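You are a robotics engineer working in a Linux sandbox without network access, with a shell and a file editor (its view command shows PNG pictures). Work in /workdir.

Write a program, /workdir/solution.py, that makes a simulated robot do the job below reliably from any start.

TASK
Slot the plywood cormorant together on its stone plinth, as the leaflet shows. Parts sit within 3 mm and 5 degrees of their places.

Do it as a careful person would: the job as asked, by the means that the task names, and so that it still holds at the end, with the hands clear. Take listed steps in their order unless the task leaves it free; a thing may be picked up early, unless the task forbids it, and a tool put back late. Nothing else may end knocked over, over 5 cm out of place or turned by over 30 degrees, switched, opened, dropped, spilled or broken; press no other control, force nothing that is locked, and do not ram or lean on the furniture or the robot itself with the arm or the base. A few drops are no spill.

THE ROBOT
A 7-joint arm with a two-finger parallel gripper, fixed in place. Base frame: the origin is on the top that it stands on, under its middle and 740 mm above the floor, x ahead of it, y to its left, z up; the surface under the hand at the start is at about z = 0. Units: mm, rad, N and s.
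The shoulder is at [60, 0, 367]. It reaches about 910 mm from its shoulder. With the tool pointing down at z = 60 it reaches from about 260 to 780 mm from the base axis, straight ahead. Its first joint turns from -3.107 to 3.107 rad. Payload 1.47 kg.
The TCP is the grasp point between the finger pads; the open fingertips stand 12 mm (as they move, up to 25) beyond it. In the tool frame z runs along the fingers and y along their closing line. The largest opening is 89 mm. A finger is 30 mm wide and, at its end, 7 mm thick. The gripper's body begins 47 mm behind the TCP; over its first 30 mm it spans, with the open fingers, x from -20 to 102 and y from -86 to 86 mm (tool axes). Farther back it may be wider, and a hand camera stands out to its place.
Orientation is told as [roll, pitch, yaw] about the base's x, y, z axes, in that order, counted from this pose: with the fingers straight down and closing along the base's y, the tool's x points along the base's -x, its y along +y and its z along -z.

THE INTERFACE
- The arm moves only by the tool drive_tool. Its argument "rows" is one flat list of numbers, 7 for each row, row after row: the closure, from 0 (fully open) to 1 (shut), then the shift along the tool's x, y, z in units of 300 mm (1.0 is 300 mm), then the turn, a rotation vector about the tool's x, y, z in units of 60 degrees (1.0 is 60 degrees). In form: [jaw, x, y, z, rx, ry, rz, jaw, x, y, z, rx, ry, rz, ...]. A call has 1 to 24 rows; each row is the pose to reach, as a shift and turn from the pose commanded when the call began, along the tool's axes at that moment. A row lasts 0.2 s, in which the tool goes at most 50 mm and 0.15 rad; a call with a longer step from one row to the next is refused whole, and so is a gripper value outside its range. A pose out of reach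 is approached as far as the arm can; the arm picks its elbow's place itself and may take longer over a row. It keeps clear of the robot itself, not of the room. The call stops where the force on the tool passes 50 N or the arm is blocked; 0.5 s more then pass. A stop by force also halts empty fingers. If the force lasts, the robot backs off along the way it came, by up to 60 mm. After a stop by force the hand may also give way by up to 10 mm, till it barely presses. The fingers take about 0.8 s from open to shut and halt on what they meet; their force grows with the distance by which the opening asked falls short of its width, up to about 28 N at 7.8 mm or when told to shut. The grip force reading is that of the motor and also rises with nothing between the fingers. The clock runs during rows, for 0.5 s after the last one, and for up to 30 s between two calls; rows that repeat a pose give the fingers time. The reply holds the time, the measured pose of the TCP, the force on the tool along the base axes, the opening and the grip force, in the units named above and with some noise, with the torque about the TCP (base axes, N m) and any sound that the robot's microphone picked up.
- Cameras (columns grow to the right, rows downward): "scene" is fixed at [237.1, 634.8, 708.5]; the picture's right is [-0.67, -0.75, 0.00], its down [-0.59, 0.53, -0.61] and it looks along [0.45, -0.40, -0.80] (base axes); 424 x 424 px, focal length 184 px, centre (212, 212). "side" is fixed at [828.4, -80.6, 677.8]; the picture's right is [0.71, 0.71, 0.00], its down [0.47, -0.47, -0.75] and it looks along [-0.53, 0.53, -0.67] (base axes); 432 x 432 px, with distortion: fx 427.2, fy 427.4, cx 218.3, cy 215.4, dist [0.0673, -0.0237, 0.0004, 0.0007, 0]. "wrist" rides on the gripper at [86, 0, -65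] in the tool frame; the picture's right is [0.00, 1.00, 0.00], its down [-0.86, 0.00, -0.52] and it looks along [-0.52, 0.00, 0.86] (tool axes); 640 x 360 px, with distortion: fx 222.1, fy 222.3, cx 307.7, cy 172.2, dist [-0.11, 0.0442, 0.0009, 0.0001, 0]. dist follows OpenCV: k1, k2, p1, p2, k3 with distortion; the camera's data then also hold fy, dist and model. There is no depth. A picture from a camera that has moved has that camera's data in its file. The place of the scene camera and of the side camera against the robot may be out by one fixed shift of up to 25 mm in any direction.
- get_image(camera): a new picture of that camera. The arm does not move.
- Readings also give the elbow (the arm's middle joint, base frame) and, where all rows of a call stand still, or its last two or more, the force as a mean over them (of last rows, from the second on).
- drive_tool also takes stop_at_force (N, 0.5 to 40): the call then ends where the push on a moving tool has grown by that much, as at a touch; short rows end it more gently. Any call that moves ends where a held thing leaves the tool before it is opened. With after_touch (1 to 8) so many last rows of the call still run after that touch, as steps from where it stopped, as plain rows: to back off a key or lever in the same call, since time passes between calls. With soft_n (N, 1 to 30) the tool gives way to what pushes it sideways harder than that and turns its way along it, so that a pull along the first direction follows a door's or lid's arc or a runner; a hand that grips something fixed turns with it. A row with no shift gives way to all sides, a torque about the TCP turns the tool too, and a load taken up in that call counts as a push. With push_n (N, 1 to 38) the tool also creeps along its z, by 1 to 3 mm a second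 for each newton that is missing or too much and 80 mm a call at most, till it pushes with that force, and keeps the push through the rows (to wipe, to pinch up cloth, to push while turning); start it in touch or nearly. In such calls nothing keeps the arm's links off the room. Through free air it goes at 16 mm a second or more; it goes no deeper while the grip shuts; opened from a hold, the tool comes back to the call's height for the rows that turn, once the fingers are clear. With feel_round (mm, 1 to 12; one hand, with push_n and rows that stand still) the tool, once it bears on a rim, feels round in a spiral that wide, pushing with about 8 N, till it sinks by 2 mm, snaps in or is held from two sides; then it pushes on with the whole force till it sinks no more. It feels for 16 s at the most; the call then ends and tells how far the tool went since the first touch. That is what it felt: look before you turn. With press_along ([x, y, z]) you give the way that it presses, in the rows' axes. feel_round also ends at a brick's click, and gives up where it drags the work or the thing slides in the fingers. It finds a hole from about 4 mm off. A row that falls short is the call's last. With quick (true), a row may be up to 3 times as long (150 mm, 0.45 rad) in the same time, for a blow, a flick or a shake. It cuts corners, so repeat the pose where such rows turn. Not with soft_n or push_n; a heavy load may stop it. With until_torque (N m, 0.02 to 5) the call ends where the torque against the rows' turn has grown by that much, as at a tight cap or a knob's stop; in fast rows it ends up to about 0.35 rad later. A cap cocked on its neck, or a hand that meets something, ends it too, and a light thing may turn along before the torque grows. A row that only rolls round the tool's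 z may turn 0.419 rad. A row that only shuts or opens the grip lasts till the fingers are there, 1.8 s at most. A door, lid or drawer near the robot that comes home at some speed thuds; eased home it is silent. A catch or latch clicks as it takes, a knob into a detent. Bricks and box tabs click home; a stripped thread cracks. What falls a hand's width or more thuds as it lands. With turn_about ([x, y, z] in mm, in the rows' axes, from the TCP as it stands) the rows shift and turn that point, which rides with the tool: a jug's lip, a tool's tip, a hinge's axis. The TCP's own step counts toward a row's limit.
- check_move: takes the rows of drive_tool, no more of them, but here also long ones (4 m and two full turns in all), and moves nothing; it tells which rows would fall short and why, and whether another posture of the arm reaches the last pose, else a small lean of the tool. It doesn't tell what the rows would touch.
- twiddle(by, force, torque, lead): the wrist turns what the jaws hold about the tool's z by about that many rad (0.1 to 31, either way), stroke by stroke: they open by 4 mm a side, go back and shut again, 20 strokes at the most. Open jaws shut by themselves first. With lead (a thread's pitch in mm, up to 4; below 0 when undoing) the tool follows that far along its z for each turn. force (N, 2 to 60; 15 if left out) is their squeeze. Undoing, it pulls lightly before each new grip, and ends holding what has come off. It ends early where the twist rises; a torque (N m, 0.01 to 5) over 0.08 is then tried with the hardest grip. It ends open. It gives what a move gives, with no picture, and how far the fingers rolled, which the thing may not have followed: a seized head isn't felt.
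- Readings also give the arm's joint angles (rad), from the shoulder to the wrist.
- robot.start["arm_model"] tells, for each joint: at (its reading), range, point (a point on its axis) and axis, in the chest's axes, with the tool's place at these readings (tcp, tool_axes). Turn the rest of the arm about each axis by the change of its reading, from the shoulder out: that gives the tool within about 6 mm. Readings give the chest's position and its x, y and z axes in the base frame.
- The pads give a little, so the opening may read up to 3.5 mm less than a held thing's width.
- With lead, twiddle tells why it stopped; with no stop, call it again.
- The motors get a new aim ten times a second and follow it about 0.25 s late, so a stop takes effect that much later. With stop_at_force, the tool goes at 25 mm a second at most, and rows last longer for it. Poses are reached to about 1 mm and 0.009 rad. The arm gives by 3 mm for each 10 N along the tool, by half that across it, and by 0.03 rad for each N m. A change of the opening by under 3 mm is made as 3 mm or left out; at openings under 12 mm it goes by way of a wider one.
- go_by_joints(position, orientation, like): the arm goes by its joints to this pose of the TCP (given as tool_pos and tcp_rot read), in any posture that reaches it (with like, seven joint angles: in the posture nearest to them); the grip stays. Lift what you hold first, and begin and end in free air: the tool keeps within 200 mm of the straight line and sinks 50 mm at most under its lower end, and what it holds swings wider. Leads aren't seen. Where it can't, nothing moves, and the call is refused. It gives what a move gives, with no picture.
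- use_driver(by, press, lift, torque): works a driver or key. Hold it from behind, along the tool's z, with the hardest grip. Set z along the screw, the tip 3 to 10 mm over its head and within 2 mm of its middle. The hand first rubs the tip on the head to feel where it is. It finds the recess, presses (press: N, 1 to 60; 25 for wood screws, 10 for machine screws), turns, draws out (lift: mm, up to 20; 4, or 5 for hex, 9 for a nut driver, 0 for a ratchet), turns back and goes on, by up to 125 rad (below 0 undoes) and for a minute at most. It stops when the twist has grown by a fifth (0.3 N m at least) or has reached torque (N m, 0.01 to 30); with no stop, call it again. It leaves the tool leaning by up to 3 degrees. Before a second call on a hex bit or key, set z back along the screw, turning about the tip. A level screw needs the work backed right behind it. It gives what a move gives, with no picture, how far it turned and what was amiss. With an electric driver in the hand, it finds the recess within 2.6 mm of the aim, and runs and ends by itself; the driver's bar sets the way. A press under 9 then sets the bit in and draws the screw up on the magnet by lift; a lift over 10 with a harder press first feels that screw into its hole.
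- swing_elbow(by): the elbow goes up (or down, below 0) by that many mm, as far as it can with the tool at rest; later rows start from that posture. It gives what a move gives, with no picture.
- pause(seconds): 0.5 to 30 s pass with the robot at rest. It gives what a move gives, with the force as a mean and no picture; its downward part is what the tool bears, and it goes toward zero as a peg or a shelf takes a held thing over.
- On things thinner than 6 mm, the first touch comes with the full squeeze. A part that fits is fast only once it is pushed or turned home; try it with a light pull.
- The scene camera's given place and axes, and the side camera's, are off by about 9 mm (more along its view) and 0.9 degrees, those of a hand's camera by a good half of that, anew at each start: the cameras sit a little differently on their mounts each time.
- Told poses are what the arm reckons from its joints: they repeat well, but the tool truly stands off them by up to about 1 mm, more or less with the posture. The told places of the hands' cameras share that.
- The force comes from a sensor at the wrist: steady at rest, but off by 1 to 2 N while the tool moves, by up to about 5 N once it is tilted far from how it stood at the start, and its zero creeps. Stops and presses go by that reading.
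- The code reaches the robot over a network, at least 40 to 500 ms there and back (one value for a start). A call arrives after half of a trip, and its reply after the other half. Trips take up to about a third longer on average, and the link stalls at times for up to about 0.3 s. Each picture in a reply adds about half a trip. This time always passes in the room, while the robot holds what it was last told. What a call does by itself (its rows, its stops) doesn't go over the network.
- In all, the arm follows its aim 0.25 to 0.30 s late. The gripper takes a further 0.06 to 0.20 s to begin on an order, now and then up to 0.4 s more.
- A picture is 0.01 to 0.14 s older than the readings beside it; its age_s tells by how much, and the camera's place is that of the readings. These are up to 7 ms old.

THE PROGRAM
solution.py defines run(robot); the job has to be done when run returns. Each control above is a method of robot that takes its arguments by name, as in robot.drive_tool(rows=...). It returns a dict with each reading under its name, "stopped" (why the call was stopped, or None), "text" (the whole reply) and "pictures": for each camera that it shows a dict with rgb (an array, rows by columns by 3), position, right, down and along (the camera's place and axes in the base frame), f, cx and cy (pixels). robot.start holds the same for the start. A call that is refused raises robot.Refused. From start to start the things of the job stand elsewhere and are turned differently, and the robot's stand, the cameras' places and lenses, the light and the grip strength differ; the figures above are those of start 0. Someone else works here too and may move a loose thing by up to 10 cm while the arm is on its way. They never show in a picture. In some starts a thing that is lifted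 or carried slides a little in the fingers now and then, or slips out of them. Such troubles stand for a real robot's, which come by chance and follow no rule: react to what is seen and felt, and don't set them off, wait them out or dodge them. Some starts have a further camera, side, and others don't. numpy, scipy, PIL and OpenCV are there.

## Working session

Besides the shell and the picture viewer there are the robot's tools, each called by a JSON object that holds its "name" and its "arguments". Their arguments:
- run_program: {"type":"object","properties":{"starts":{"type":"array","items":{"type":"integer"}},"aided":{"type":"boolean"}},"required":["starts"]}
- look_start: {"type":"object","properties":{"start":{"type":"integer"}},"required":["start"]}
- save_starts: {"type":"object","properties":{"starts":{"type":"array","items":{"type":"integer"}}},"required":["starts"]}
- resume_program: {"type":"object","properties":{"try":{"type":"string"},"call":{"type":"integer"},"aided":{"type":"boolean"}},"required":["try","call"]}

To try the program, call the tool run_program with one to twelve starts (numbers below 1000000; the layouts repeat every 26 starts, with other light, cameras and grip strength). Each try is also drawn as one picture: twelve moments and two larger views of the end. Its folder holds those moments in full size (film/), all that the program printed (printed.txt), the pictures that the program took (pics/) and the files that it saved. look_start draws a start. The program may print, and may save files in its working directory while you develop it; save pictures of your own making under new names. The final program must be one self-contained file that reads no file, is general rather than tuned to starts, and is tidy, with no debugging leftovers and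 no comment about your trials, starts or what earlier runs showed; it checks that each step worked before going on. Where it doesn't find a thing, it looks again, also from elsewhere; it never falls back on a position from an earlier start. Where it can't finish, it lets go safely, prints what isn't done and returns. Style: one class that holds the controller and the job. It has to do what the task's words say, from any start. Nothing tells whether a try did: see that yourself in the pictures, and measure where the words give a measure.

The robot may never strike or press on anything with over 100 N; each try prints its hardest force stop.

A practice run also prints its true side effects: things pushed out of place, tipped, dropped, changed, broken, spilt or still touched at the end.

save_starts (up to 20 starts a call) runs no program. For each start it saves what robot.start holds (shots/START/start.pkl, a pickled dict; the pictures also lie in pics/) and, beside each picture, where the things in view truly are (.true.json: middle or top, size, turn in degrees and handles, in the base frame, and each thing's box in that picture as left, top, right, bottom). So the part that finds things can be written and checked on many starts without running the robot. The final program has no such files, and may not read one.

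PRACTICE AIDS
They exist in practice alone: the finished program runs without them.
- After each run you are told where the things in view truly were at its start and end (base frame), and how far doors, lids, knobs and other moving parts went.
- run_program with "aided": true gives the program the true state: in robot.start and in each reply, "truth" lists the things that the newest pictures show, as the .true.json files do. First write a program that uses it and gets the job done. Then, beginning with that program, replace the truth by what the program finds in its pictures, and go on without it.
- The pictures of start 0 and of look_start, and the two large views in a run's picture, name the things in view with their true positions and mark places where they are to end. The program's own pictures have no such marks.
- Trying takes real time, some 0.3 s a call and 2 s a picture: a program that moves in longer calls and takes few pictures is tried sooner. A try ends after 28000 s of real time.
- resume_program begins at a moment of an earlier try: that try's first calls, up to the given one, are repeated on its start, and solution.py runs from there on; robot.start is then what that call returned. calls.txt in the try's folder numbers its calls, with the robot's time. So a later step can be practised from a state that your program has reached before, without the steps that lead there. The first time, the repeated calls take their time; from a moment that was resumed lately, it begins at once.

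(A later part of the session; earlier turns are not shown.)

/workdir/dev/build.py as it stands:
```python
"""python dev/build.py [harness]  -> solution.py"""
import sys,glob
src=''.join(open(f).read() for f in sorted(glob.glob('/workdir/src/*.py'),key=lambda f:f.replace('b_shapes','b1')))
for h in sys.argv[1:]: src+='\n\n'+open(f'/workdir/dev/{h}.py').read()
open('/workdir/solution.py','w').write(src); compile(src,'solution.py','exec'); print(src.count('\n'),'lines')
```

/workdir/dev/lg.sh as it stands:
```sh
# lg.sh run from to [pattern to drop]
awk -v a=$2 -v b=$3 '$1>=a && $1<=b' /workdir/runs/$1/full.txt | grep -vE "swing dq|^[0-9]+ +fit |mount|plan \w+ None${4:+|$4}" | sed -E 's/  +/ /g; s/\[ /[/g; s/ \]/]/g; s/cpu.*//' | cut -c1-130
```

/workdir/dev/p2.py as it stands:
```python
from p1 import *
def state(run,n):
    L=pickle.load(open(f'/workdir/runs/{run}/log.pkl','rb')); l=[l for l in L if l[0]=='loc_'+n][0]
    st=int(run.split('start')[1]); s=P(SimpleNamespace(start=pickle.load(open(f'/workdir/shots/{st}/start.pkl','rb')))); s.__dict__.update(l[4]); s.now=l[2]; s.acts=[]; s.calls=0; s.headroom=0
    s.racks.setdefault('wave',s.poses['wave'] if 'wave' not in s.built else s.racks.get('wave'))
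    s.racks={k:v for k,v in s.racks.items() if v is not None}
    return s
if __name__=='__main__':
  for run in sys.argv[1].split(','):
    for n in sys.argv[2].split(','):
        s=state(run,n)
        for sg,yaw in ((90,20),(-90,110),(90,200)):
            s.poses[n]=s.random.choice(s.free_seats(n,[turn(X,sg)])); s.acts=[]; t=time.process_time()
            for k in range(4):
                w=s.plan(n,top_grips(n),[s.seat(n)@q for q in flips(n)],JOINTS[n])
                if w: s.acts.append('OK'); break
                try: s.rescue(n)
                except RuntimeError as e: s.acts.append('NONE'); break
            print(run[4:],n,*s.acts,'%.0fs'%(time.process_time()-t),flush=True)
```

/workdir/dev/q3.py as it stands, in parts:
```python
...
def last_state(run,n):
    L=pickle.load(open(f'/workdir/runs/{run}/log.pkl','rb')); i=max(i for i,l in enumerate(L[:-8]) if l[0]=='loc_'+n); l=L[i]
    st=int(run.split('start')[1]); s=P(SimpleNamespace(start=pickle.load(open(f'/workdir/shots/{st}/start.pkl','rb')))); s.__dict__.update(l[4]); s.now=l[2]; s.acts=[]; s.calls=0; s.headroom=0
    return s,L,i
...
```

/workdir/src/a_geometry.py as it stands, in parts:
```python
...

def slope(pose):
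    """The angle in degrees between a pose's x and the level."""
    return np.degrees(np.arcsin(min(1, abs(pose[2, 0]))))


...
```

```bash
cd /workdir; sed -i 's/^def slope(pose)/def cant(pose)/' src/a_geometry.py; sed -i 's/ slope(/ cant(/g; s/(slope(/(cant(/g' src/e_job.py; grep -n "cant(" src/*.py | cut -c1-110; python dev/build.py h drop
```

```text
src/a_geometry.py:66:def cant(pose):
src/e_job.py:178:            poses, support = max(fits, key=lambda fit: fit[1] - 0.05 * cant(fit[0]['body']))
src/e_job.py:187:            self.level('body', self.seat('body')[2, 3] + 30 * np.radians(cant(self.poses['bod
src/e_job.py:195:        return 'body' in self.built and cant(self.poses['body']) > 1.7
1552 lines
```

{"name": "run_program", "arguments": {"starts": [1,3,4,6,10,14,16,17,22,23,24,25], "aided": true}}

```text
start 1: the program ran to its end; ended at 1531 s after 862 calls; force stops 0; side effects: none; picture: runs/025_start1/film.png
truly, at the start (base frame, mm): cormorant body section middle [235.0, 265.0, 95.0], turned -180.0 degrees; plywood rib middle [525.0, 490.0, 31.0], turned 180.0 degrees; plywood rib middle [525.0, 415.0, 37.0], turned 180.0 degrees; plywood rib middle [630.0, 415.0, 40.0], turned 180.0 degrees; plywood rib middle [525.0, 340.0, 38.0], turned 180.0 degrees; plywood rib middle [630.0, 490.0, 33.0], turned -180.0 degrees; tail fan middle [630.0, 340.0, 38.0], turned 180.0 degrees; plywood wing middle [98.0, 415.0, 58.0], turned 180.0 degrees; plywood wing middle [88.0, 340.0, 58.0], turned 180.0 degrees; plywood wave middle [90.0, 490.0, 30.0], turned -180.0 degrees; cormorant leaflet middle [392.0, 39.0, 133.0], turned -161.0 degrees; sculpture board middle [330.0, 380.0, 12.0], turned 180.0 degrees; stone plinth middle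 [330.0, 416.0, 27.0], turned 180.0 degrees
truly, at the end (base frame, mm): cormorant body section middle [326.0, 410.0, 107.0], turned -180.0 degrees; plywood rib middle [393.0, 410.0, 104.0], turned -90.0 degrees; plywood rib middle [366.0, 410.0, 104.0], turned -92.0 degrees; plywood rib middle [339.0, 410.0, 104.0], turned -92.0 degrees; plywood rib middle [312.0, 410.0, 104.0], turned -92.0 degrees; plywood rib middle [285.0, 410.0, 104.0], turned -90.0 degrees; tail fan middle [423.0, 410.0, 112.0], turned -90.0 degrees; plywood wing middle [348.0, 392.0, 142.0], turned 180.0 degrees; plywood wing middle [349.0, 428.0, 142.0], turned 180.0 degrees; plywood wave middle [331.0, 452.0, 50.0], turned -180.0 degrees; stone plinth middle [331.0, 416.0, 27.0], turned -180.0 degrees; sculpture board middle [330.0, 380.0, 12.0], turned 180.0 degrees
The cormorant is complete.
p11 p13 !orange part does not sit in its pl !orange part is not where it seemed edge>foot0 !brown part slipped out of fingers !DROP tail edge>board90 edge>foot0 REFUSED tail. !DROP wing1 wing1.
t 1530.7 pics 140 real 2935 cpu 279 jams 24

start 3: the program ran to its end; ended at 358 s after 155 calls; force stops 0; side effects: none; picture: runs/025_start3/film.png
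truly, at the start (base frame, mm): cormorant body section middle [235.0, 265.0, 95.0], turned -180.0 degrees; plywood rib middle [525.0, 490.0, 31.0], turned 180.0 degrees; plywood rib middle [525.0, 415.0, 37.0], turned 180.0 degrees; plywood rib middle [630.0, 415.0, 40.0], turned 180.0 degrees; plywood rib middle [525.0, 340.0, 38.0], turned 180.0 degrees; plywood rib middle [630.0, 490.0, 33.0], turned -180.0 degrees; tail fan middle [630.0, 340.0, 38.0], turned 180.0 degrees; plywood wing middle [98.0, 415.0, 58.0], turned 180.0 degrees; plywood wing middle [88.0, 340.0, 58.0], turned 180.0 degrees; plywood wave middle [90.0, 490.0, 30.0], turned -180.0 degrees; cormorant leaflet middle [372.0, 26.0, 133.0], turned -170.0 degrees; sculpture board middle [330.0, 380.0, 12.0], turned 180.0 degrees
truly, at the end (base frame, mm): cormorant body section middle [235.0, 265.0, 95.0], turned -180.0 degrees; plywood rib middle [525.0, 490.0, 31.0], turned -180.0 degrees; plywood rib middle [525.0, 415.0, 37.0], turned -180.0 degrees; plywood rib middle [630.0, 415.0, 40.0], turned -180.0 degrees; plywood rib middle [525.0, 340.0, 38.0], turned -180.0 degrees; plywood rib middle [630.0, 490.0, 33.0], turned -180.0 degrees; tail fan middle [630.0, 340.0, 38.0], turned -180.0 degrees; plywood wing middle [98.0, 410.0, 58.0], turned -180.0 degrees; plywood wing middle [88.0, 340.0, 58.0], turned -180.0 degrees; plywood wave middle [163.0, 426.0, 31.0], turned -31.0 degrees; stone plinth middle [330.0, 416.0, 27.0], turned -180.0 degrees; sculpture board middle [330.0, 380.0, 12.0], turned -180.0 degrees
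  return _methods._mean(a, axis=axis, dtype=dtype,
  ret = ret.dtype.type(ret / rcount)
Traceback (most recent call last):
  File "solution.py", line 1530, in run
    try: j.build()
         ~~~~~~~^^
  File "solution.py", line 1551, in build
    s.plans={n:rng.uniform(0,1) for n in (rng.choice(list(RIB_SLOTS)),rng.choice(PARTS))}; super().build()
                                                                                           ~~~~~~~~~~~~~^^
  File "solution.py", line 1419, in build
    self.attempt(self.step)
    ~~~~~~~~~~~~^^^^^^^^^^^
  File "solution.py", line 1518, in attempt
    try: f(*a)
         ~^^^^
  File "solution.py", line 1523, in step
    super().step()
    ~~~~~~~~~~~~^^
  File "solution.py", line 1403, in step
    self.survey()
    ~~~~~~~~~~~^^
  File "solution.py", line 1464, in survey
    s.tag='survey'; s.say('survey'); super().survey(); s.say('mount',s.mount,'ground %.1f'%s.ground,'missing',[n for n in PARTS if n not in s.poses])
                                     ~~~~~~~~~~~~~~^^
  File "solution.py", line 940, in survey
    known, (_, spotted) = self.poses['plinth'], self.spot_plinth(views, self.board[:3, 3])
                                                ~~~~~~~~~~~~~~~~^^^^^^^^^^^^^^^^^^^^^^^^^^
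  File "solution.py", line 860, in spot_plinth
    score, pose = match_plan(plan, top, pattern, 43, range(0, 360, 5))
                  ~~~~~~~~~~^^^^^^^^^^^^^^^^^^^^^^^^^^^^^^^^^^^^^^^^^^
  File "solution.py", line 228, in match_plan
    scores = cv2.matchTemplate(np.float32(plan), cv2.GaussianBlur(bright, (0, 0), 1), cv2.TM_CCOEFF_NORMED,
cv2.error: OpenCV(4.12.0) :-1: error: (-5:Bad argument) in function 'matchTemplate'
> Overload resolution failed:
>  - image is not a numpy array, neither a scalar
>  - Expected Ptr<cv::UMat> for argument 'image'

!DROP wave edge>rack90 p4 edge>rack90 !wave part slipped out of fingers
t 346.5 pics 29 real 819 cpu 195 jams 3

start 4: the program ran to its end; ended at 1099 s after 1200 calls; force stops 1, the hardest at 50 N; side effects: none; picture: runs/025_start4/film.png
truly, at the start (base frame, mm): cormorant body section middle [354.0, -50.0, 95.0], turned 135.0 degrees; plywood rib middle [718.0, -95.0, 31.0], turned 135.0 degrees; plywood rib middle [665.0, -148.0, 37.0], turned 135.0 degrees; plywood rib middle [739.0, -222.0, 40.0], turned 135.0 degrees; plywood rib middle [612.0, -201.0, 38.0], turned 135.0 degrees; plywood rib middle [792.0, -169.0, 33.0], turned 135.0 degrees; tail fan middle [686.0, -275.0, 38.0], turned 135.0 degrees; plywood wing middle [363.0, 154.0, 58.0], turned 135.0 degrees; plywood wing middle [303.0, 108.0, 58.0], turned 135.0 degrees; plywood wave middle [410.0, 212.0, 30.0], turned 135.0 degrees; cormorant leaflet middle [288.0, -262.0, 133.0], turned 136.0 degrees; sculpture board middle [502.0, -35.0, 12.0], turned 135.0 degrees; stone plinth middle [528.0, -9.0, 27.0], turned 135.0 degrees
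truly, at the end (base frame, mm): cormorant body section middle [520.0, -10.0, 107.0], turned 135.0 degrees; plywood rib middle [567.0, -57.0, 104.0], turned -135.0 degrees; plywood rib middle [548.0, -38.0, 104.0], turned 44.0 degrees; plywood rib middle [529.0, -19.0, 104.0], turned -136.0 degrees; plywood rib middle [510.0, 0.0, 104.0], turned -136.0 degrees; plywood rib middle [491.0, 19.0, 104.0], turned -136.0 degrees; tail fan middle [588.0, -79.0, 112.0], turned -135.0 degrees; plywood wing middle [523.0, -39.0, 142.0], turned 135.0 degrees; plywood wing middle [549.0, -14.0, 142.0], turned 135.0 degrees; plywood wave middle [553.0, 16.0, 50.0], turned -45.0 degrees; stone plinth middle [528.0, -9.0, 27.0], turned 135.0 degrees; sculpture board middle [502.0, -35.0, 12.0], turned 135.0 degrees; cormorant leaflet middle [288.0, -262.0, 133.0], turned 136.0 degrees
The cormorant is complete.
!DROP yellow edge>board90 edge>foot0 REFUSED !fingers met something beside yello edge>foot0 yellow. !wing2 part slipped out of fingers !DROP wing2 wing2.
t 1098.6 pics 109 real 2392 cpu 252 jams 2

start 6: the program ran to its end; ended at 989 s after 464 calls; force stops 0; side effects: none; picture: runs/025_start6/film.png
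truly, at the start (base frame, mm): cormorant body section middle [265.0, 464.0, 95.0], turned 90.0 degrees; plywood rib middle [490.0, 175.0, 31.0], turned 90.0 degrees; plywood rib middle [415.0, 175.0, 37.0], turned 90.0 degrees; plywood rib middle [415.0, 70.0, 40.0], turned 90.0 degrees; plywood rib middle [340.0, 175.0, 38.0], turned 90.0 degrees; plywood rib middle [490.0, 70.0, 33.0], turned 90.0 degrees; tail fan middle [340.0, 70.0, 38.0], turned 90.0 degrees; plywood wing middle [415.0, 602.0, 58.0], turned 90.0 degrees; plywood wing middle [340.0, 612.0, 58.0], turned 90.0 degrees; plywood wave middle [490.0, 610.0, 30.0], turned 90.0 degrees; stone plinth middle [417.0, 370.0, 27.0], turned 90.0 degrees
truly, at the end (base frame, mm): cormorant body section middle [408.0, 375.0, 107.0], turned 90.0 degrees; plywood rib middle [408.0, 308.0, 104.0], turned 1.0 degrees; plywood rib middle [408.0, 335.0, 104.0], turned 0.0 degrees; plywood rib middle [408.0, 362.0, 104.0], turned 180.0 degrees; plywood rib middle [408.0, 389.0, 104.0], turned 0.0 degrees; plywood rib middle [408.0, 416.0, 104.0], turned -180.0 degrees; tail fan middle [408.0, 279.0, 112.0], turned 0.0 degrees; plywood wing middle [459.0, 524.0, 23.0], turned -88.0 degrees; plywood wing middle [388.0, 352.0, 141.0], turned 90.0 degrees; plywood wave middle [452.0, 370.0, 50.0], turned 90.0 degrees; stone plinth middle [417.0, 370.0, 27.0], turned 90.0 degrees; sculpture board middle [380.0, 370.0, 12.0], turned 90.0 degrees; cormorant leaflet middle [36.0, 455.0, 133.0], turned 88.0 degrees
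  return _methods._mean(a, axis=axis, dtype=dtype,
  ret = ret.dtype.type(ret / rcount)
Traceback (most recent call last):
  File "solution.py", line 1530, in run
    try: j.build()
         ~~~~~~~^^
  File "solution.py", line 1551, in build
    s.plans={n:rng.uniform(0,1) for n in (rng.choice(list(RIB_SLOTS)),rng.choice(PARTS))}; super().build()
                                                                                           ~~~~~~~~~~~~~^^
  File "solution.py", line 1419, in build
    self.attempt(self.step)
    ~~~~~~~~~~~~^^^^^^^^^^^
  File "solution.py", line 1518, in attempt
    try: f(*a)
         ~^^^^
  File "solution.py", line 1523, in step
    super().step()
    ~~~~~~~~~~~~^^
  File "solution.py", line 1403, in step
    self.survey()
    ~~~~~~~~~~~^^
  File "solution.py", line 1464, in survey
    s.tag='survey'; s.say('survey'); super().survey(); s.say('mount',s.mount,'ground %.1f'%s.ground,'missing',[n for n in PARTS if n not in s.poses])
                                     ~~~~~~~~~~~~~~^^
  File "solution.py", line 940, in survey
    known, (_, spotted) = self.poses['plinth'], self.spot_plinth(views, self.board[:3, 3])
                                                ~~~~~~~~~~~~~~~~^^^^^^^^^^^^^^^^^^^^^^^^^^
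  File "solution.py", line 860, in spot_plinth
    score, pose = match_plan(plan, top, pattern, 43, range(0, 360, 5))
                  ~~~~~~~~~~^^^^^^^^^^^^^^^^^^^^^^^^^^^^^^^^^^^^^^^^^^
  File "solution.py", line 228, in match_plan
    scores = cv2.matchTemplate(np.float32(plan), cv2.GaussianBlur(bright, (0, 0), 1), cv2.TM_CCOEFF_NORMED,
cv2.error: OpenCV(4.12.0) :-1: error: (-5:Bad argument) in function 'matchTemplate'
> Overload resolution failed:
>  - image is not a numpy array, neither a scalar
>  - Expected Ptr<cv::UMat> for argument 'image'

!DROP tail tail. !DROP wing2 edge>rack5 !wing2 part slipped out of fingers edge>rack5 !fingers missed wing2 part edge>rack101 !there is no way to wing2 part edge>rack101 !there is no way to wing2 part edge>rack101 !there is no way to carry wing2 par
t 979.6 pics 97 real 1954 cpu 230 jams 0

start 10: the program ran to its end; ended at 1535 s after 1052 calls; force stops 0; side effects: none; picture: runs/025_start10/film.png
truly, at the start (base frame, mm): cormorant body section middle [215.0, 464.0, 95.0], turned 90.0 degrees; plywood rib middle [440.0, 175.0, 31.0], turned 90.0 degrees; plywood rib middle [365.0, 175.0, 37.0], turned 90.0 degrees; plywood rib middle [365.0, 70.0, 40.0], turned 90.0 degrees; plywood rib middle [290.0, 175.0, 38.0], turned 90.0 degrees; plywood rib middle [440.0, 70.0, 33.0], turned 90.0 degrees; tail fan middle [290.0, 70.0, 38.0], turned 90.0 degrees; plywood wing middle [365.0, 602.0, 58.0], turned 90.0 degrees; plywood wing middle [290.0, 612.0, 58.0], turned 90.0 degrees; plywood wave middle [440.0, 610.0, 30.0], turned 90.0 degrees; cormorant leaflet middle [-2.0, 426.0, 133.0], turned 99.0 degrees
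truly, at the end (base frame, mm): cormorant body section middle [360.0, 375.0, 107.0], turned 90.0 degrees; plywood rib middle [360.0, 308.0, 104.0], turned -180.0 degrees; plywood rib middle [360.0, 335.0, 104.0], turned 180.0 degrees; plywood rib middle [360.0, 362.0, 104.0], turned 0.0 degrees; plywood rib middle [360.0, 389.0, 104.0], turned 0.0 degrees; plywood rib middle [360.0, 416.0, 104.0], turned -177.0 degrees; tail fan middle [360.0, 278.0, 112.0], turned 0.0 degrees; plywood wing middle [342.0, 352.0, 142.0], turned 90.0 degrees; plywood wing middle [378.0, 352.0, 142.0], turned 90.0 degrees; plywood wave middle [402.0, 370.0, 50.0], turned 90.0 degrees; stone plinth middle [367.0, 370.0, 27.0], turned 90.0 degrees; sculpture board middle [330.0, 370.0, 12.0], turned 90.0 degrees; cormorant leaflet middle [-2.0, 426.0, 133.0], turned 99.0 degrees
The cormorant is complete.
!wave part slipped out of fingers !orange part slipped out of fingers !DROP orange edge>foot0 orange. p12 !wing1 part does not go in !wing1 part slipped out of fingers edge>rack5 !wing2 part slipped out of fingers edge>board90 edge>rack101 !wing2 part slipped out of fingers edge>rack101 !fingers met something beside wing2 edge>rack5 p13
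t 1535.3 pics 144 real 3039 cpu 352 jams 23

start 14: the program ran to its end; ended at 1885 s after 1628 calls; force stops 0; side effects: none; picture: runs/025_start14/film.png
truly, at the start (base frame, mm): cormorant body section middle [285.0, 215.0, 95.0], turned -180.0 degrees; plywood rib middle [575.0, 440.0, 31.0], turned 180.0 degrees; plywood rib middle [575.0, 365.0, 37.0], turned 180.0 degrees; plywood rib middle [680.0, 365.0, 40.0], turned 180.0 degrees; plywood rib middle [575.0, 290.0, 38.0], turned 180.0 degrees; plywood rib middle [680.0, 440.0, 33.0], turned -180.0 degrees; tail fan middle [680.0, 290.0, 38.0], turned 180.0 degrees; plywood wing middle [148.0, 365.0, 58.0], turned 180.0 degrees; plywood wing middle [138.0, 290.0, 58.0], turned 180.0 degrees; plywood wave middle [140.0, 440.0, 30.0], turned -180.0 degrees; cormorant leaflet middle [427.0, -6.0, 133.0], turned -164.0 degrees; sculpture board middle [380.0, 330.0, 12.0], turned 180.0 degrees; stone plinth middle [380.0, 366.0, 27.0], turned 180.0 degrees
truly, at the end (base frame, mm): cormorant body section middle [376.0, 360.0, 107.0], turned -180.0 degrees; plywood rib middle [442.0, 360.0, 104.0], turned 91.0 degrees; plywood rib middle [415.0, 360.0, 104.0], turned -88.0 degrees; plywood rib middle [388.0, 360.0, 104.0], turned -88.0 degrees; plywood rib middle [361.0, 360.0, 104.0], turned 92.0 degrees; plywood rib middle [334.0, 360.0, 104.0], turned 90.0 degrees; tail fan middle [472.0, 360.0, 112.0], turned 90.0 degrees; plywood wing middle [398.0, 378.0, 142.0], turned 180.0 degrees; plywood wing middle [399.0, 342.0, 142.0], turned -180.0 degrees; plywood wave middle [381.0, 402.0, 50.0], turned -180.0 degrees; stone plinth middle [380.0, 367.0, 27.0], turned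 -180.0 degrees; sculpture board middle [380.0, 330.0, 12.0], turned 180.0 degrees
The cormorant is complete.
p13 !DROP white edge>board90 edge>foot0 edge>rack0 white. !DROP yellow edge>board90 edge>foot0 yellow.
t 1885.2 pics 112 real 3801 cpu 347 jams 14

start 16: the program ran to its end; ended at 2351 s after 1693 calls; force stops 0; side effects: none; picture: runs/025_start16/film.png
truly, at the start (base frame, mm): cormorant body section middle [315.0, 464.0, 95.0], turned 90.0 degrees; plywood rib middle [540.0, 175.0, 31.0], turned 90.0 degrees; plywood rib middle [465.0, 175.0, 37.0], turned 90.0 degrees; plywood rib middle [465.0, 70.0, 40.0], turned 90.0 degrees; plywood rib middle [390.0, 175.0, 38.0], turned 90.0 degrees; plywood rib middle [540.0, 70.0, 33.0], turned 90.0 degrees; tail fan middle [390.0, 70.0, 38.0], turned 90.0 degrees; plywood wing middle [465.0, 602.0, 58.0], turned 90.0 degrees; plywood wing middle [390.0, 612.0, 58.0], turned 90.0 degrees; plywood wave middle [540.0, 610.0, 30.0], turned 90.0 degrees; cormorant leaflet middle [136.0, 360.0, 133.0], turned 88.0 degrees; etching press drive gear middle [-122.0, 750.0, 70.0], turned to 0.0 degrees (shut 0.0, open 360.0)
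truly, at the end (base frame, mm): cormorant body section middle [314.0, 511.0, 80.0], turned 92.0 degrees; plywood rib middle [540.0, 175.0, 31.0], turned 90.0 degrees; plywood rib middle [465.0, 175.0, 37.0], turned 90.0 degrees; plywood rib middle [465.0, 70.0, 40.0], turned 90.0 degrees; plywood rib middle [390.0, 175.0, 38.0], turned 90.0 degrees; plywood rib middle [540.0, 70.0, 33.0], turned 90.0 degrees; tail fan middle [390.0, 70.0, 38.0], turned 90.0 degrees; plywood wing middle [465.0, 602.0, 58.0], turned 90.0 degrees; plywood wing middle [390.0, 612.0, 58.0], turned 90.0 degrees; plywood wave middle [375.0, 563.0, 22.0], turned 115.0 degrees; stone plinth middle [467.0, 370.0, 27.0], turned 90.0 degrees; sculpture board middle [430.0, 370.0, 12.0], turned 90.0 degrees; cormorant leaflet middle [136.0, 360.0, 133.0], turned 88.0 degrees
truly, parts that move: etching press drive gear turns from 0 (shut) to 360 (open) degrees: 0 at the start, 0 to 0 on the way, 0 at the end
Not done: wave, body, white, yellow, orange, red, brown, tail, wing1, wing2.
!wave part slipped out of fingers edge>board90 edge>board90 edge>rack90 p8 !wave part slipped out of fingers edge>board90 !wave part slipped out of fingers !wave part cannot be taken from whe !wave part cannot be taken from whe !wave part cannot be taken from whe !wave part cannot be taken from whe !wave part cannot be taken from whe !wave part cannot be taken from whe !wave part cannot be taken from whe !wave part cannot be taken from whe !wave part cannot be taken from whe !wave part cannot be taken from whe !wave part cannot be taken from whe !wave part cannot be taken from whe !wave part cannot be taken from whe !wave part cannot be taken from whe !wave part cannot be taken from whe !wave part cannot be taken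 from whe !wave part cannot be taken from whe !wave part cannot be taken from whe !wave part cannot be taken from whe
t 2350.4 pics 104 real 4535 cpu 1527 jams 8

start 17: the program ran to its end; ended at 2379 s after 1390 calls; force stops 0; side effects: none; picture: runs/025_start17/film.png
truly, at the start (base frame, mm): cormorant body section middle [235.0, 265.0, 95.0], turned -180.0 degrees; plywood rib middle [525.0, 490.0, 31.0], turned 180.0 degrees; plywood rib middle [525.0, 415.0, 37.0], turned 180.0 degrees; plywood rib middle [630.0, 415.0, 40.0], turned 180.0 degrees; plywood rib middle [525.0, 340.0, 38.0], turned 180.0 degrees; plywood rib middle [630.0, 490.0, 33.0], turned -180.0 degrees; tail fan middle [630.0, 340.0, 38.0], turned 180.0 degrees; plywood wing middle [98.0, 415.0, 58.0], turned 180.0 degrees; plywood wing middle [88.0, 340.0, 58.0], turned 180.0 degrees; plywood wave middle [90.0, 490.0, 30.0], turned -180.0 degrees; sculpture board middle [330.0, 380.0, 12.0], turned 180.0 degrees; stone plinth middle [330.0, 416.0, 27.0], turned 180.0 degrees; cormorant leaflet middle [634.0, -97.0, 133.0], turned 150.0 degrees
truly, at the end (base frame, mm): cormorant body section middle [326.0, 411.0, 107.0], turned 180.0 degrees; plywood rib middle [449.0, 420.0, 15.0], turned 87.0 degrees; plywood rib middle [366.0, 411.0, 104.0], turned -90.0 degrees; plywood rib middle [339.0, 411.0, 104.0], turned -90.0 degrees; plywood rib middle [312.0, 411.0, 104.0], turned -90.0 degrees; plywood rib middle [285.0, 411.0, 104.0], turned 90.0 degrees; tail fan middle [630.0, 340.0, 38.0], turned 180.0 degrees; plywood wing middle [98.0, 415.0, 58.0], turned 180.0 degrees; plywood wing middle [88.0, 340.0, 58.0], turned 180.0 degrees; plywood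 wave middle [330.0, 453.0, 50.0], turned 0.0 degrees; stone plinth middle [330.0, 417.0, 27.0], turned 180.0 degrees; sculpture board middle [330.0, 380.0, 12.0], turned 180.0 degrees
CAP ['red']
p9 !wave part does not sit in its plac p9 !wave part does not sit in its plac p6 !white part slipped out of fingers edge>board90 edge>foot0 REFUSED !DROP orange edge>foot0 orange. !DROP brown edge>board90 !fingers missed brown part !brown part cannot be taken from wh !brown part cannot be taken from wh !brown part cannot be taken from wh !brown part cannot be taken from wh !brown part cannot be taken from wh !brown part cannot be taken from wh !brown part cannot be taken from wh !brown part cannot be taken from wh !brown part cannot be taken from wh !brown part cannot be taken from wh !brown part cannot be taken from wh !brown part cannot be taken from wh edge>board90 !fingers missed brown part !brown part cannot be taken from wh !brown part cannot be taken from wh
t 2343.0 pics 205 real 4918 cpu 822 jams 21

start 22: the program ran to its end; ended at 1983 s after 1513 calls; force stops 0; side effects: none; picture: runs/025_start22/film.png
truly, at the start (base frame, mm): cormorant body section middle [354.0, -50.0, 95.0], turned 135.0 degrees; plywood rib middle [718.0, -95.0, 31.0], turned 135.0 degrees; plywood rib middle [665.0, -148.0, 37.0], turned 135.0 degrees; plywood rib middle [739.0, -222.0, 40.0], turned 135.0 degrees; plywood rib middle [612.0, -201.0, 38.0], turned 135.0 degrees; plywood rib middle [792.0, -169.0, 33.0], turned 135.0 degrees; tail fan middle [686.0, -275.0, 38.0], turned 135.0 degrees; plywood wing middle [363.0, 154.0, 58.0], turned 135.0 degrees; plywood wing middle [303.0, 108.0, 58.0], turned 135.0 degrees; plywood wave middle [410.0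, 212.0, 30.0], turned 135.0 degrees; cormorant leaflet middle [299.0, -227.0, 133.0], turned 134.0 degrees; stone plinth middle [528.0, -9.0, 27.0], turned 135.0 degrees; sculpture board middle [502.0, -35.0, 12.0], turned 135.0 degrees
truly, at the end (base frame, mm): cormorant body section middle [520.0, -10.0, 107.0], turned 135.0 degrees; plywood rib middle [567.0, -58.0, 104.0], turned 45.0 degrees; plywood rib middle [548.0, -38.0, 104.0], turned -135.0 degrees; plywood rib middle [529.0, -19.0, 104.0], turned 45.0 degrees; plywood rib middle [510.0, 0.0, 104.0], turned 45.0 degrees; plywood rib middle [491.0, 19.0, 104.0], turned 45.0 degrees; tail fan middle [588.0, -79.0, 112.0], turned -135.0 degrees; plywood wing middle [548.0, -13.0, 142.0], turned 135.0 degrees; plywood wing middle [523.0, -39.0, 142.0], turned 135.0 degrees; plywood wave middle [553.0, 16.0, 50.0], turned 135.0 degrees; stone plinth middle [528.0, -9.0, 27.0], turned 135.0 degrees; sculpture board middle [502.0, -35.0, 12.0], turned 135.0 degrees; cormorant leaflet middle [299.0, -227.0, 133.0], turned 134.0 degrees
The cormorant is complete.
!DROP white edge>board90 edge>foot0 !fingers met something beside white white. !DROP red edge>board90 edge>foot0 red. !wing2 part slipped out of fingers edge>rack5 !wing2 part slipped out of fingers edge>rack5 p13 edge>rack5 p12 edge>rack5 p13 edge>rack5
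t 1982.6 pics 156 real 4064 cpu 553 jams 35

start 23: the program ran to its end; ended at 1570 s after 798 calls; force stops 0; side effects: none; picture: runs/025_start23/film.png
truly, at the start (base frame, mm): cormorant body section middle [235.0, 265.0, 95.0], turned -180.0 degrees; plywood rib middle [525.0, 490.0, 31.0], turned 180.0 degrees; plywood rib middle [525.0, 415.0, 37.0], turned 180.0 degrees; plywood rib middle [630.0, 415.0, 40.0], turned 180.0 degrees; plywood rib middle [525.0, 340.0, 38.0], turned 180.0 degrees; plywood rib middle [630.0, 490.0, 33.0], turned -180.0 degrees; tail fan middle [630.0, 340.0, 38.0], turned 180.0 degrees; plywood wing middle [98.0, 415.0, 58.0], turned 180.0 degrees; plywood wing middle [88.0, 340.0, 58.0], turned 180.0 degrees; plywood wave middle [90.0, 490.0, 30.0], turned -180.0 degrees; stone plinth middle [330.0, 416.0, 27.0], turned 180.0 degrees; sculpture board middle [330.0, 380.0, 12.0], turned 180.0 degrees
truly, at the end (base frame, mm): cormorant body section middle [326.0, 410.0, 107.0], turned 180.0 degrees; plywood rib middle [392.0, 410.0, 104.0], turned -90.0 degrees; plywood rib middle [365.0, 410.0, 104.0], turned 90.0 degrees; plywood rib middle [338.0, 410.0, 104.0], turned -90.0 degrees; plywood rib middle [311.0, 410.0, 104.0], turned -90.0 degrees; plywood rib middle [284.0, 410.0, 104.0], turned -90.0 degrees; tail fan middle [422.0, 410.0, 112.0], turned 90.0 degrees; plywood wing middle [348.0, 428.0, 142.0], turned 180.0 degrees; plywood wing middle [348.0, 392.0, 142.0], turned 180.0 degrees; plywood wave middle [330.0, 452.0, 50.0], turned 180.0 degrees; stone plinth middle [330.0, 416.0, 27.0], turned 180.0 degrees; sculpture board middle [330.0, 380.0, 12.0], turned 180.0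 degrees
truly, parts that move: etching press drive gear turns from 0 (shut) to 360 (open) degrees: 0 at the start, 0 to 0 on the way, 0 at the end
The cormorant is complete.
p6 !wave part does not sit in its plac !DROP orange REFUSED REFUSED REFUSED REFUSED !arm stopped short (out of reach) REFUSED REFUSED REFUSED REFUSED !arm stopped short (out of reach) REFUSED REFUSED REFUSED REFUSED !arm stopped short (out of reach) REFUSED REFUSED REFUSED REFUSED !arm stopped short (out of reach) REFUSED REFUSED REFUSED REFUSED !arm stopped short (out of reach) REFUSED REFUSED REFUSED REFUSED !arm stopped short (out of reach) orange. !DROP brown face>rack60 face>rack30 brown.
t 1569.8 pics 148 real 2766 cpu 361 jams 7

start 24: the program ran to its end; ended at 2335 s after 2385 calls; force stops 0; side effects: none; picture: runs/025_start24/film.png
truly, at the start (base frame, mm): cormorant body section middle [354.0, -50.0, 95.0], turned 135.0 degrees; plywood rib middle [718.0, -95.0, 31.0], turned 135.0 degrees; plywood rib middle [665.0, -148.0, 37.0], turned 135.0 degrees; plywood rib middle [739.0, -222.0, 40.0], turned 135.0 degrees; plywood rib middle [612.0, -201.0, 38.0], turned 135.0 degrees; plywood rib middle [792.0, -169.0, 33.0], turned 135.0 degrees; tail fan middle [686.0, -275.0, 38.0], turned 135.0 degrees; plywood wing middle [363.0, 154.0, 58.0], turned 135.0 degrees; plywood wing middle [303.0, 108.0, 58.0], turned 135.0 degrees; plywood wave middle [410.0, 212.0, 30.0], turned 135.0 degrees; stone plinth middle [528.0, -9.0, 27.0], turned 135.0 degrees; sculpture board middle [502.0, -35.0, 12.0], turned 135.0 degrees; cormorant leaflet middle [296.0, -272.0, 133.0], turned 139.0 degrees
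truly, at the end (base frame, mm): cormorant body section middle [520.0, -10.0, 107.0], turned 135.0 degrees; plywood rib middle [566.0, -58.0, 104.0], turned 45.0 degrees; plywood rib middle [547.0, -38.0, 104.0], turned 45.0 degrees; plywood rib middle [528.0, -19.0, 104.0], turned 45.0 degrees; plywood rib middle [509.0, 0.0, 104.0], turned 45.0 degrees; plywood rib middle [491.0, 19.0, 104.0], turned -135.0 degrees; tail fan middle [603.0, -112.0, 15.0], turned 45.0 degrees; plywood wing middle [363.0, 154.0, 58.0], turned 135.0 degrees; plywood wing middle [303.0, 108.0, 58.0], turned 135.0 degrees; plywood wave middle [553.0, 16.0, 50.0], turned 135.0 degrees; stone plinth middle [528.0, -9.0, 27.0], turned 135.0 degrees; sculpture board middle [502.0, -35.0, 12.0], turned 135.0 degrees; cormorant leaflet middle [296.0, -272.0, 133.0], turned 139.0 degrees
CAP ['brown']
!DROP body edge>rack3 body. !DROP tail edge>board90 !tail part slipped out of fingers edge>board90 !tail part slipped out of fingers edge>board90 !tail part slipped out of fingers edge>board90 !tail part slipped out of fingers edge>board90 !tail part slipped out of fingers edge>board90 !tail part slipped out of fingers edge>board90 !tail part slipped out of fingers edge>board90 !tail part slipped out of fingers edge>board90 !tail part slipped out of fingers edge>board90 !tail part slipped out of fingers edge>board90 !tail part slipped out of fingers edge>board90 !tail part slipped out of fingers edge>board90 !tail part slipped out of fingers edge>board90 !tail part slipped out of fingers edge>board90 !tail part slipped out of fingers edge>board90 !tail part slipped out of fingers edge>board90 !tail part slipped out of fingers edge>board90 !tail part slipped out of fingers
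t 2334.6 pics 228 real 5097 cpu 978 jams 1

start 25: the program ran to its end; ended at 1234 s after 584 calls; force stops 0; side effects: none; picture: runs/025_start25/film.png
truly, at the start (base frame, mm): cormorant body section middle [235.0, 265.0, 95.0], turned -180.0 degrees; plywood rib middle [525.0, 490.0, 31.0], turned 180.0 degrees; plywood rib middle [525.0, 415.0, 37.0], turned 180.0 degrees; plywood rib middle [630.0, 415.0, 40.0], turned 180.0 degrees; plywood rib middle [525.0, 340.0, 38.0], turned 180.0 degrees; plywood rib middle [630.0, 490.0, 33.0], turned -180.0 degrees; tail fan middle [630.0, 340.0, 38.0], turned 180.0 degrees; plywood wing middle [98.0, 415.0, 58.0], turned 180.0 degrees; plywood wing middle [88.0, 340.0, 58.0], turned 180.0 degrees; plywood wave middle [90.0, 490.0, 30.0], turned -180.0 degrees; stone plinth middle [330.0, 416.0, 27.0], turned 180.0 degrees; sculpture board middle [330.0, 380.0, 12.0], turned 180.0 degrees; cormorant leaflet middle [364.0, 22.0, 133.0], turned -171.0 degrees
truly, at the end (base frame, mm): cormorant body section middle [326.0, 410.0, 107.0], turned -180.0 degrees; plywood rib middle [392.0, 410.0, 104.0], turned -90.0 degrees; plywood rib middle [365.0, 410.0, 104.0], turned -90.0 degrees; plywood rib middle [338.0, 410.0, 104.0], turned -90.0 degrees; plywood rib middle [311.0, 410.0, 104.0], turned -90.0 degrees; plywood rib middle [284.0, 410.0, 104.0], turned -89.0 degrees; tail fan middle [422.0, 410.0, 112.0], turned -90.0 degrees; plywood wing middle [348.0, 428.0, 142.0], turned 180.0 degrees; plywood wing middle [348.0, 392.0, 142.0], turned -180.0 degrees; plywood wave middle [330.0, 452.0, 50.0], turned 0.0 degrees; stone plinth middle [330.0, 416.0, 27.0], turned -180.0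 degrees; sculpture board middle [330.0, 380.0, 12.0], turned 180.0 degrees
The cormorant is complete.
!DROP brown edge>rack30 !fingers missed brown part edge>rack60 p13 edge>foot30 brown. !DROP wing2 edge>rack5 wing2.
t 1234.2 pics 104 real 2266 cpu 231 jams 12
```

```bash
cd /workdir; bash dev/lg.sh 025_start3 300 400 | tail -22; echo; bash dev/lg.sh 025_start6 840 1000 | uniq -c -f1 | tail -40
```

```text
335 picked wave 25.2 [1. 0.3 -0.7] tilt 92
341 stopped stopped in row 7: the held thing left the tool; the commanded pose is now the me
343 SETBACK the wave part slipped out of the fingers
346 survey
346 no route [92.4 542.5 139.7] [158.2 281.6 273.6]
346 no route [92.4 542.5 139.7] [158.2 281.6 273.6]
346 no route [92.4 542.5 139.7] [244.6 281.6 273.6]
346 no route [92.4 542.5 139.7] [244.6 281.6 273.6]
346 no route [92.4 542.5 139.7] [514.3 299.4 273.6]
346 no route [92.4 542.5 139.7] [514.3 299.4 273.6]
346 no route [92.4 542.5 139.7] [422.6 299.4 273.6]
346 no route [92.4 542.5 139.7] [422.6 299.4 273.6]
346 no route [92.4 542.5 139.7] [494.7 447.1 273.6]
346 no route [92.4 542.5 139.7] [494.7 447.1 273.6]
346 no route [92.4 542.5 139.7] [412.8 447.1 273.6]
346 no route [92.4 542.5 139.7] [412.8 447.1 273.6]
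346 no route [92.4 542.5 139.7] [141.2 456. 273.6]
346 no route [92.4 542.5 139.7] [236.1 456. 273.6]
346 no route [92.4 542.5 139.7] [236.1 456. 273.6]

      1 856 STOP None [-1.3, 0.0, -0.7] [-4.8 8.9 -14.7 -0.2 0.6 0.3] [1.134, 1.011, 0.01, 1.271, -0.585, 1.005, -0.918]
      1 856 SETBACK the fingers missed the wing2 part
      1 870 located wing2 [-0.1 0.1 1.4] tilt 90 est tilt 89 lean 84 [160.6 -55. 8.7]
      1 870 plan wing2 rise 0.0 [-23.2 22.8 62.7 -79.2 -5.6 42.9] 
      1 870 TRANSFER wing2 edge>rack101 tilts 26 65 open 64 exit [25. 0. 45.]
      1 870 SETBACK there is no way to the wing2 part
      1 899 located wing2 [-0.2 0.3 1.4] tilt 90 est tilt 90 lean 84 [160.4 -55. 8.5]
      1 899 plan wing2 rise 0.0 [-23.2 22.8 62.7 -79.2 -5.6 42.9] 
      1 899 TRANSFER wing2 edge>rack101 tilts 26 65 open 64 exit [25. 0. 45.]
      1 899 SETBACK there is no way to the wing2 part
      1 929 located wing2 [-0.1 0.3 1.5] tilt 90 est tilt 90 lean 84 [160.6 -55.1 8.5]
      1 929 plan wing2 rise 0.0 [-23.2 22.8 62.7 -79.2 -5.6 42.9] 
      1 929 TRANSFER wing2 edge>rack101 tilts 26 65 open 64 exit [25. 0. 45.]
      1 960 picked wing2 52.8 [3.4 -0.1 1.1] tilt 82
      1 960 no route [438.9 551.8 89.9] [362.5 43.6 108.7]
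      1 960 SETBACK there is no way to carry the wing2 part
      1 980 STOP None [-1.4, 0.3, -0.6] [1.6 1.5 -23.3 0.1 -0.1 -0.] [1.185, 1.497, -0.361, 0.394, -0.019, 1.503, -0.904]
      1 980 survey
      2 980 no route [431.9 556.2 68.6] [470.9 194.4 270.6]
      2 980 no route [431.9 556.2 68.6] [470.9 281.9 270.6]
      2 980 no route [431.9 556.2 68.6] [447. 553.2 270.6]
      2 980 no route [431.9 556.2 68.6] [447. 461.3 270.6]
      2 980 no route [431.9 556.2 68.6] [299.9 560.5 270.6]
      2 980 no route [431.9 556.2 68.6] [299.9 465. 270.6]
      2 980 no route [431.9 556.2 68.6] [282.8 207.1 270.6]
      2 980 no route [431.9 556.2 68.6] [282.8 288.3 270.6]
```

```bash
cd /workdir; for r in 4 23 1 17; do echo == $r; grep -E -B2 -A3 "REFUSED" runs/025_start$r/full.txt | grep -v "fit \|barred" | sed -E 's/  +/ /g' | cut -c1-190 | head -16; done; grep -c barred runs/025*/full.txt; grep -E "STOP|stopped" runs/025_start4/full.txt | cut -c1-200
```

```text
== 4
434 plan yellow rise 0.0 [ -0.2 -21.7 24.7 54.6 33.6 -73.7] cpu 6.8
434 TRANSFER yellow edge>foot0 tilts 32 59 open 72 exit [ 0. 0. 45.]
460 REFUSED [0.855, 0.243, 0.028, 2.59, -0.023, 0.309, -0.487] [ 1. 0.2 0. 2.7 -2. 0.5 -0.3]
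469 STOP None [0.0, 0.4, -0.2] [ -0. 0. -45. -0. -0. -0.] [1.285, 0.239, -0.283, 2.724, -2.002, 0.401, -0.262]
469 SETBACK the fingers met something beside the yellow part
474 swing dq 1.91 t 3.2 err 0.10 [0.2 0.1]
== 23
484 mount [ 3.6 4.1 9.9 -0.8 0.2 -0.1] ground 11.3 missing []
484 REFUSED [1.354, 0.115, 0.019, 2.066, -0.007, 0.962, -0.195] [ 2.2 0.2 0. 2.5 0. 0.5 -0.1]
518 REFUSED [1.372, 0.347, 0.824, 2.436, -0.527, 0.522, 0.309] [2.2 0.2 0. 2.5 0. 0.4 1.5]
523 REFUSED [1.339, 0.304, 0.819, 2.487, -0.475, 0.489, 1.81] [ 2.3 0.2 0. 2.5 0. 0.4 -1.6]
533 REFUSED [0.939, 0.714, 1.278, 2.428, -1.065, 0.806, -0.866] [ 2.3 0.2 0. 2.6 -0. 0.3 -2.4]
536 STOP None [0.4, -0.9, 0.4] [-16.8 11.8 -25. -8.1 -6.3 -30.6] [1.07, 0.834, 1.166, 2.442, -1.073, 0.89, -1.045]
536 SETBACK the arm stopped short (out of reach)
536 survey
--
568 mount [ 3.6 4.1 9.9 -0.8 0.2 -0.1] ground 11.3 missing []
568 REFUSED [1.283, 0.028, 0.079, 2.178, 0.002, 0.934, -0.208] [2.2 0.2 0. 2.5 0. 0.4 1.4]
603 REFUSED [1.377, 0.307, 0.789, 2.475, -0.464, 0.503, 1.703] [ 2.3 0.2 0. 2.5 0. 0.5 -0.2]
609 REFUSED [1.157, 0.476, 1.035, 2.41, -0.761, 0.613, 0.382] [ 2.3 0.2 0. 2.5 0. 0.4 -1.7]
615 REFUSED [0.944, 0.709, 1.267, 2.426, -1.059, 0.794, -0.977] [ 2.3 0.2 0. 2.6 -0. 0.3 -2.5]
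619 STOP None [0.4, -1.0, -0.3] [-18.6 8.2 -24.9 -7.2 -7.1 -30.3] [1.07, 0.826, 1.161, 2.443, -1.07, 0.88, -1.157]
619 SETBACK the arm stopped short (out of reach)
== 1
1161 plan tail rise 0.0 [ 0. -22.8 39.4 43.4 47.3 -82.9] cpu 5.0
1161 TRANSFER tail edge>foot0 tilts 32 58 open 65 exit [ 0. 0. 45.]
1183 REFUSED [1.714, 0.344, 0.007, 2.33, 0.003, 0.469, 0.321] [ 2. 0.5 0. 2.2 -0.6 0.9 -0.5]
1199 picked tail 54.0 [ 0.5 0. -0.1] tilt 90
1210 peck -0.5 rise 0.0 at [0.9 0.3] [-0. -3.1 0.4] tilt 1 
1219 swing dq 1.40 t 2.5 err 0.05 [0.8 0.1]
== 17
782 plan white rise 0.0 [ 0.8 22.4 27.6 -35.4 -26.8 -83.9] cpu 8.2
782 TRANSFER white edge>foot0 tilts 50 40 open 58 exit [ 0. 0. 45.]
814 REFUSED [1.66, 0.503, 0.023, 2.131, -0.017, 0.508, 0.644] [ 2.1 1. 0. 1.4 -0.5 1.5 2.7]
833 picked white 45.7 [-0.1 -0.5 -0.7] tilt 90
852 peck 1.4 rise 0.0 at [ 0.1 -0.2] [-1.8 -0.5 -0.9] tilt 3 
861 swing dq 2.12 t 3.3 err 0.09 [0.6 0.3]
runs/025_start1/full.txt:2
runs/025_start10/full.txt:0
runs/025_start14/full.txt:217
runs/025_start16/full.txt:0
runs/025_start17/full.txt:44
runs/025_start22/full.txt:59
runs/025_start23/full.txt:0
runs/025_start24/full.txt:112
runs/025_start25/full.txt:3
runs/025_start3/full.txt:0
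runs/025_start4/full.txt:81
runs/025_start6/full.txt:0
469 STOP None [0.0, 0.4, -0.2] [ -0.   0. -45.  -0.  -0.  -0.] [1.285, 0.239, -0.283, 2.724, -2.002, 0.401, -0.262]
```

```bash
cd /workdir; bash dev/lg.sh 025_start16 60 760 | head -50; echo; bash dev/lg.sh 025_start17 1350 1700 | head -20; echo;  bash dev/lg.sh 025_start24 900 1400 | head -30
```

```text
74 located wave [-0.5 0.7 0.] tilt 0 est tilt 0 lean 0 [240.5 -108.7 13.4]
74 plan wave rise 0.0 [-10. 0. 48.6 0. -24. 0.] 
97 picked wave 6.0 [-0.2 0.2 -0.] tilt 0
97 stopped stopped in row 7: the held thing left the tool; the commanded pose is now the me
99 SETBACK the wave part slipped out of the fingers
103 survey
162 located wave [-0.4 -0.1 0.7] tilt 115 est tilt 113 lean 67 [202.5 -92.9 11.9]
162 plan wave rise 2.3 [-20.3 -24.9 12. 91.3 -32.2 -7.1] 
162 TRANSFER wave edge>board90 tilts 28 25 open 37 exit [0. 0. 45.]
293 picked wave 25.7 [0.2 1.6 3.9] tilt 109
313 peck 3.0 rise 2.3 at [-0.4 -3.] [0.3 -0. 3.7] tilt 87 
329 located wave [0.7 0.2 -1.] tilt 90 est tilt 93 lean 87 [-177.1 96.1 3.4]
329 plan wave rise 2.3 [23. -20.9 12.1 2.6 -126.1 126.1] 
329 TRANSFER wave edge>board90 tilts 3 0 open 36 exit [0. 0. 45.]
520 picked wave 29.9 [-0.3 0.7 -2.3] tilt 90
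533 peck 2.4 rise 2.3 at [0.8 -2.4] [-0.6 0.5 -2.2] tilt 87 
560 located wave [-0.1 -0.1 -0.3] tilt 90 est tilt 90 lean 89 [-50.8 -122.8 3.]
560 plan wave rise 0.0 [41.1 -22.4 13.1 79.8 40.1 46.7] 
560 TRANSFER wave edge>rack90 tilts 56 34 open 37 exit [0. 0. 45.]
609 picked wave 27.5 [-0.8 -0.5 0.6] tilt 92
625 peck 13.0 rise 0.0 at [13. 0.3] [-2.1 -2.1 -0.3] tilt 88 
630 peck 13.0 rise 0.0 at [13.1 1.7] [-2. -2.5 0.] tilt 89 
636 peck 13.0 rise 0.0 at [13.1 -0.6] [-2.1 -2.2 -0.] tilt 89 
642 peck 13.2 rise 0.0 at [13. -1.8] [-2.1 -2.8 -0.2] tilt 89 
648 peck 12.9 rise 0.0 at [13. 1.7] [-1.9 -3.5 -1.2] tilt 90 
655 peck 12.8 rise 0.0 at [12.8 -1.5] [-1.9 -3.2 -1.1] tilt 90 
662 peck 12.8 rise 0.0 at [12.9 2.1] [-1.8 -3.9 -0.9] tilt 90 
668 peck 12.9 rise 0.0 at [12.7 -2.8] [-1.8 -4. -1.1] tilt 90 
668 stopped stopped in row 10: the held thing left the tool; the commanded pose is now the m
671 SETBACK the wave part slipped out of the fingers
674 survey
719 located wave [-0.6 -0. -0.8] tilt 90 est tilt 89 lean 81 [227.5 -191.1 2.8]
719 plan wave rise 2.5 [-18.3 -23.4 12.1 -54.8 -103.7 96.] 
719 TRANSFER wave edge>board90 tilts 42 50 open 39 exit [0. 0. 45.]

1401 located brown [-0.1 0.6 0.4] tilt 90 est tilt 90 lean 90 [119.1 34. 3.6]
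1401 plan brown rise 1.7 [0.9 -24.3 26.1 41.6 49.4 -84.2] 
1401 TRANSFER brown edge>board90 tilts 32 32 open 51 exit [25. 0. 45.]
1460 STOP None [-0.4, -0.4, -0.5] [-0.7 -2.2 -6.7 0.3 0.5 -0.1] [0.63, 1.127, 0.016, 1.023, 0.335, 1.438, 0.588]
1460 SETBACK the fingers missed the brown part
1479 located brown [0.3 0.6 0.8] tilt 90 est tilt 91 lean 89 [118.7 38.3 3.6]
1479 barred [-19.4 260.1 89.5]
1479 barred [-22.8 304.5 39.5]
1479 SETBACK the brown part cannot be taken from where it is
1541 located brown [0.4 0.5 0.8] tilt 90 est tilt 90 lean 90 [118.7 38.4 3.5]
1541 SETBACK the brown part cannot be taken from where it is
1606 located brown [0.2 0.7 0.8] tilt 90 est tilt 90 lean 89 [118.7 38.2 3.7]
1606 barred [-19.4 260.1 89.5]
1606 barred [-23.8 375.7 87.]
1606 barred [-25.9 350.1 87.]
1606 SETBACK the brown part cannot be taken from where it is
1662 located brown [0.3 0.5 0.7] tilt 90 est tilt 90 lean 89 [118.8 38.3 3.5]
1662 barred [-22. 328.1 39.5]
1662 barred [-23.8 375.7 87.]
1662 SETBACK the brown part cannot be taken from where it is

906 located tail [-0. 0.5 0.5] tilt 90 est tilt 90 lean 90 [-125.5 -28.1 3.5]
906 barred [200.8 170.9 37.9]
906 barred [200.7 172.1 38.4]
906 plan tail rise 2.1 [0. -24.7 9.7 87.3 -87.3 55.6] 
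906 TRANSFER tail edge>board90 tilts 25 25 open 42 exit [17.7 -17.7 45.]
951 stopped stopped in row 3: the held thing left the tool; the commanded pose is now the me
952 SETBACK the tail part slipped out of the fingers
955 survey
1001 located tail [-0.4 0.5 0.5] tilt 90 est tilt 90 lean 90 [-125.3 -27. 3.5]
1001 barred [181.6 171.3 50.2]
1001 barred [199.3 189. 50.2]
1001 barred [201. 172.1 38.4]
1001 plan tail rise 2.1 [0. -24.7 9.7 87.3 -87.3 55.6] 
1001 TRANSFER tail edge>board90 tilts 25 25 open 42 exit [17.7 -17.7 45.]
1049 stopped stopped in row 3: the held thing left the tool; the commanded pose is now the me
1050 SETBACK the tail part slipped out of the fingers
1053 survey
1099 located tail [0. -0.6 0.8] tilt 90 est tilt 90 lean 90 [-125. -27. 3.6]
1099 barred [186.2 177.8 101.6]
1099 barred [201. 172.1 37.9]
1099 barred [201.1 170.9 37.9]
1099 barred [210.3 198.7 51.2]
1099 barred [210.3 198.7 101.2]
1099 barred [201.2 172.1 38.4]
1099 barred [197.2 171.5 38.4]
1099 barred [183.6 154.4 38.4]
1099 barred [183.6 154.4 88.4]
1099 plan tail rise 2.1 [0. 24.7 9.7 -87.3 -87.3 -55.6] 
1099 TRANSFER tail edge>board90 tilts 25 25 open 42 exit [17.7 -17.7 45.]
1147 stopped stopped in row 3: the held thing left the tool; the commanded pose is now the me
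```

```bash
cd /workdir/dev; cat > q6.py <<'E'
from q3 import *
ims=[]
for run,n in (('025_start16','wave'),('025_start17','brown'),('025_start24','tail')):
    s,L,i=last_state(run,n); ims.append(np.hstack([L[i][3]['rgb'],L[i-2][3]['rgb']]))
cv2.imwrite('/workdir/tmp/q3.png',np.vstack(ims)[...,::-1])
E
python q6.py; cd ..; ls runs/025_start4; cat runs/025_start4/printed.txt | head; grep -v check_move runs/025_start4/calls.txt | awk '$2>455 && $2<475'
```

```text
calls.txt
film
film.png
full.txt
log.pkl
pics
printed.txt
solution.py
The cormorant is complete.
!DROP yellow edge>board90 edge>foot0 REFUSED !fingers met something beside yello edge>foot0 yellow. !wing2 part slipped out of fingers !DROP wing2 wing2.
t 1098.6 pics 109 real 2392 cpu 252 jams 2
721 460.5 s drive_tool
722 465.3 s drive_tool
723 466.1 s drive_tool
724 467.1 s drive_tool
725 468.1 s drive_tool
726 468.9 s drive_tool
734 470.9 s drive_tool
735 474.1 s go_by_joints
736 474.2 s get_image
```

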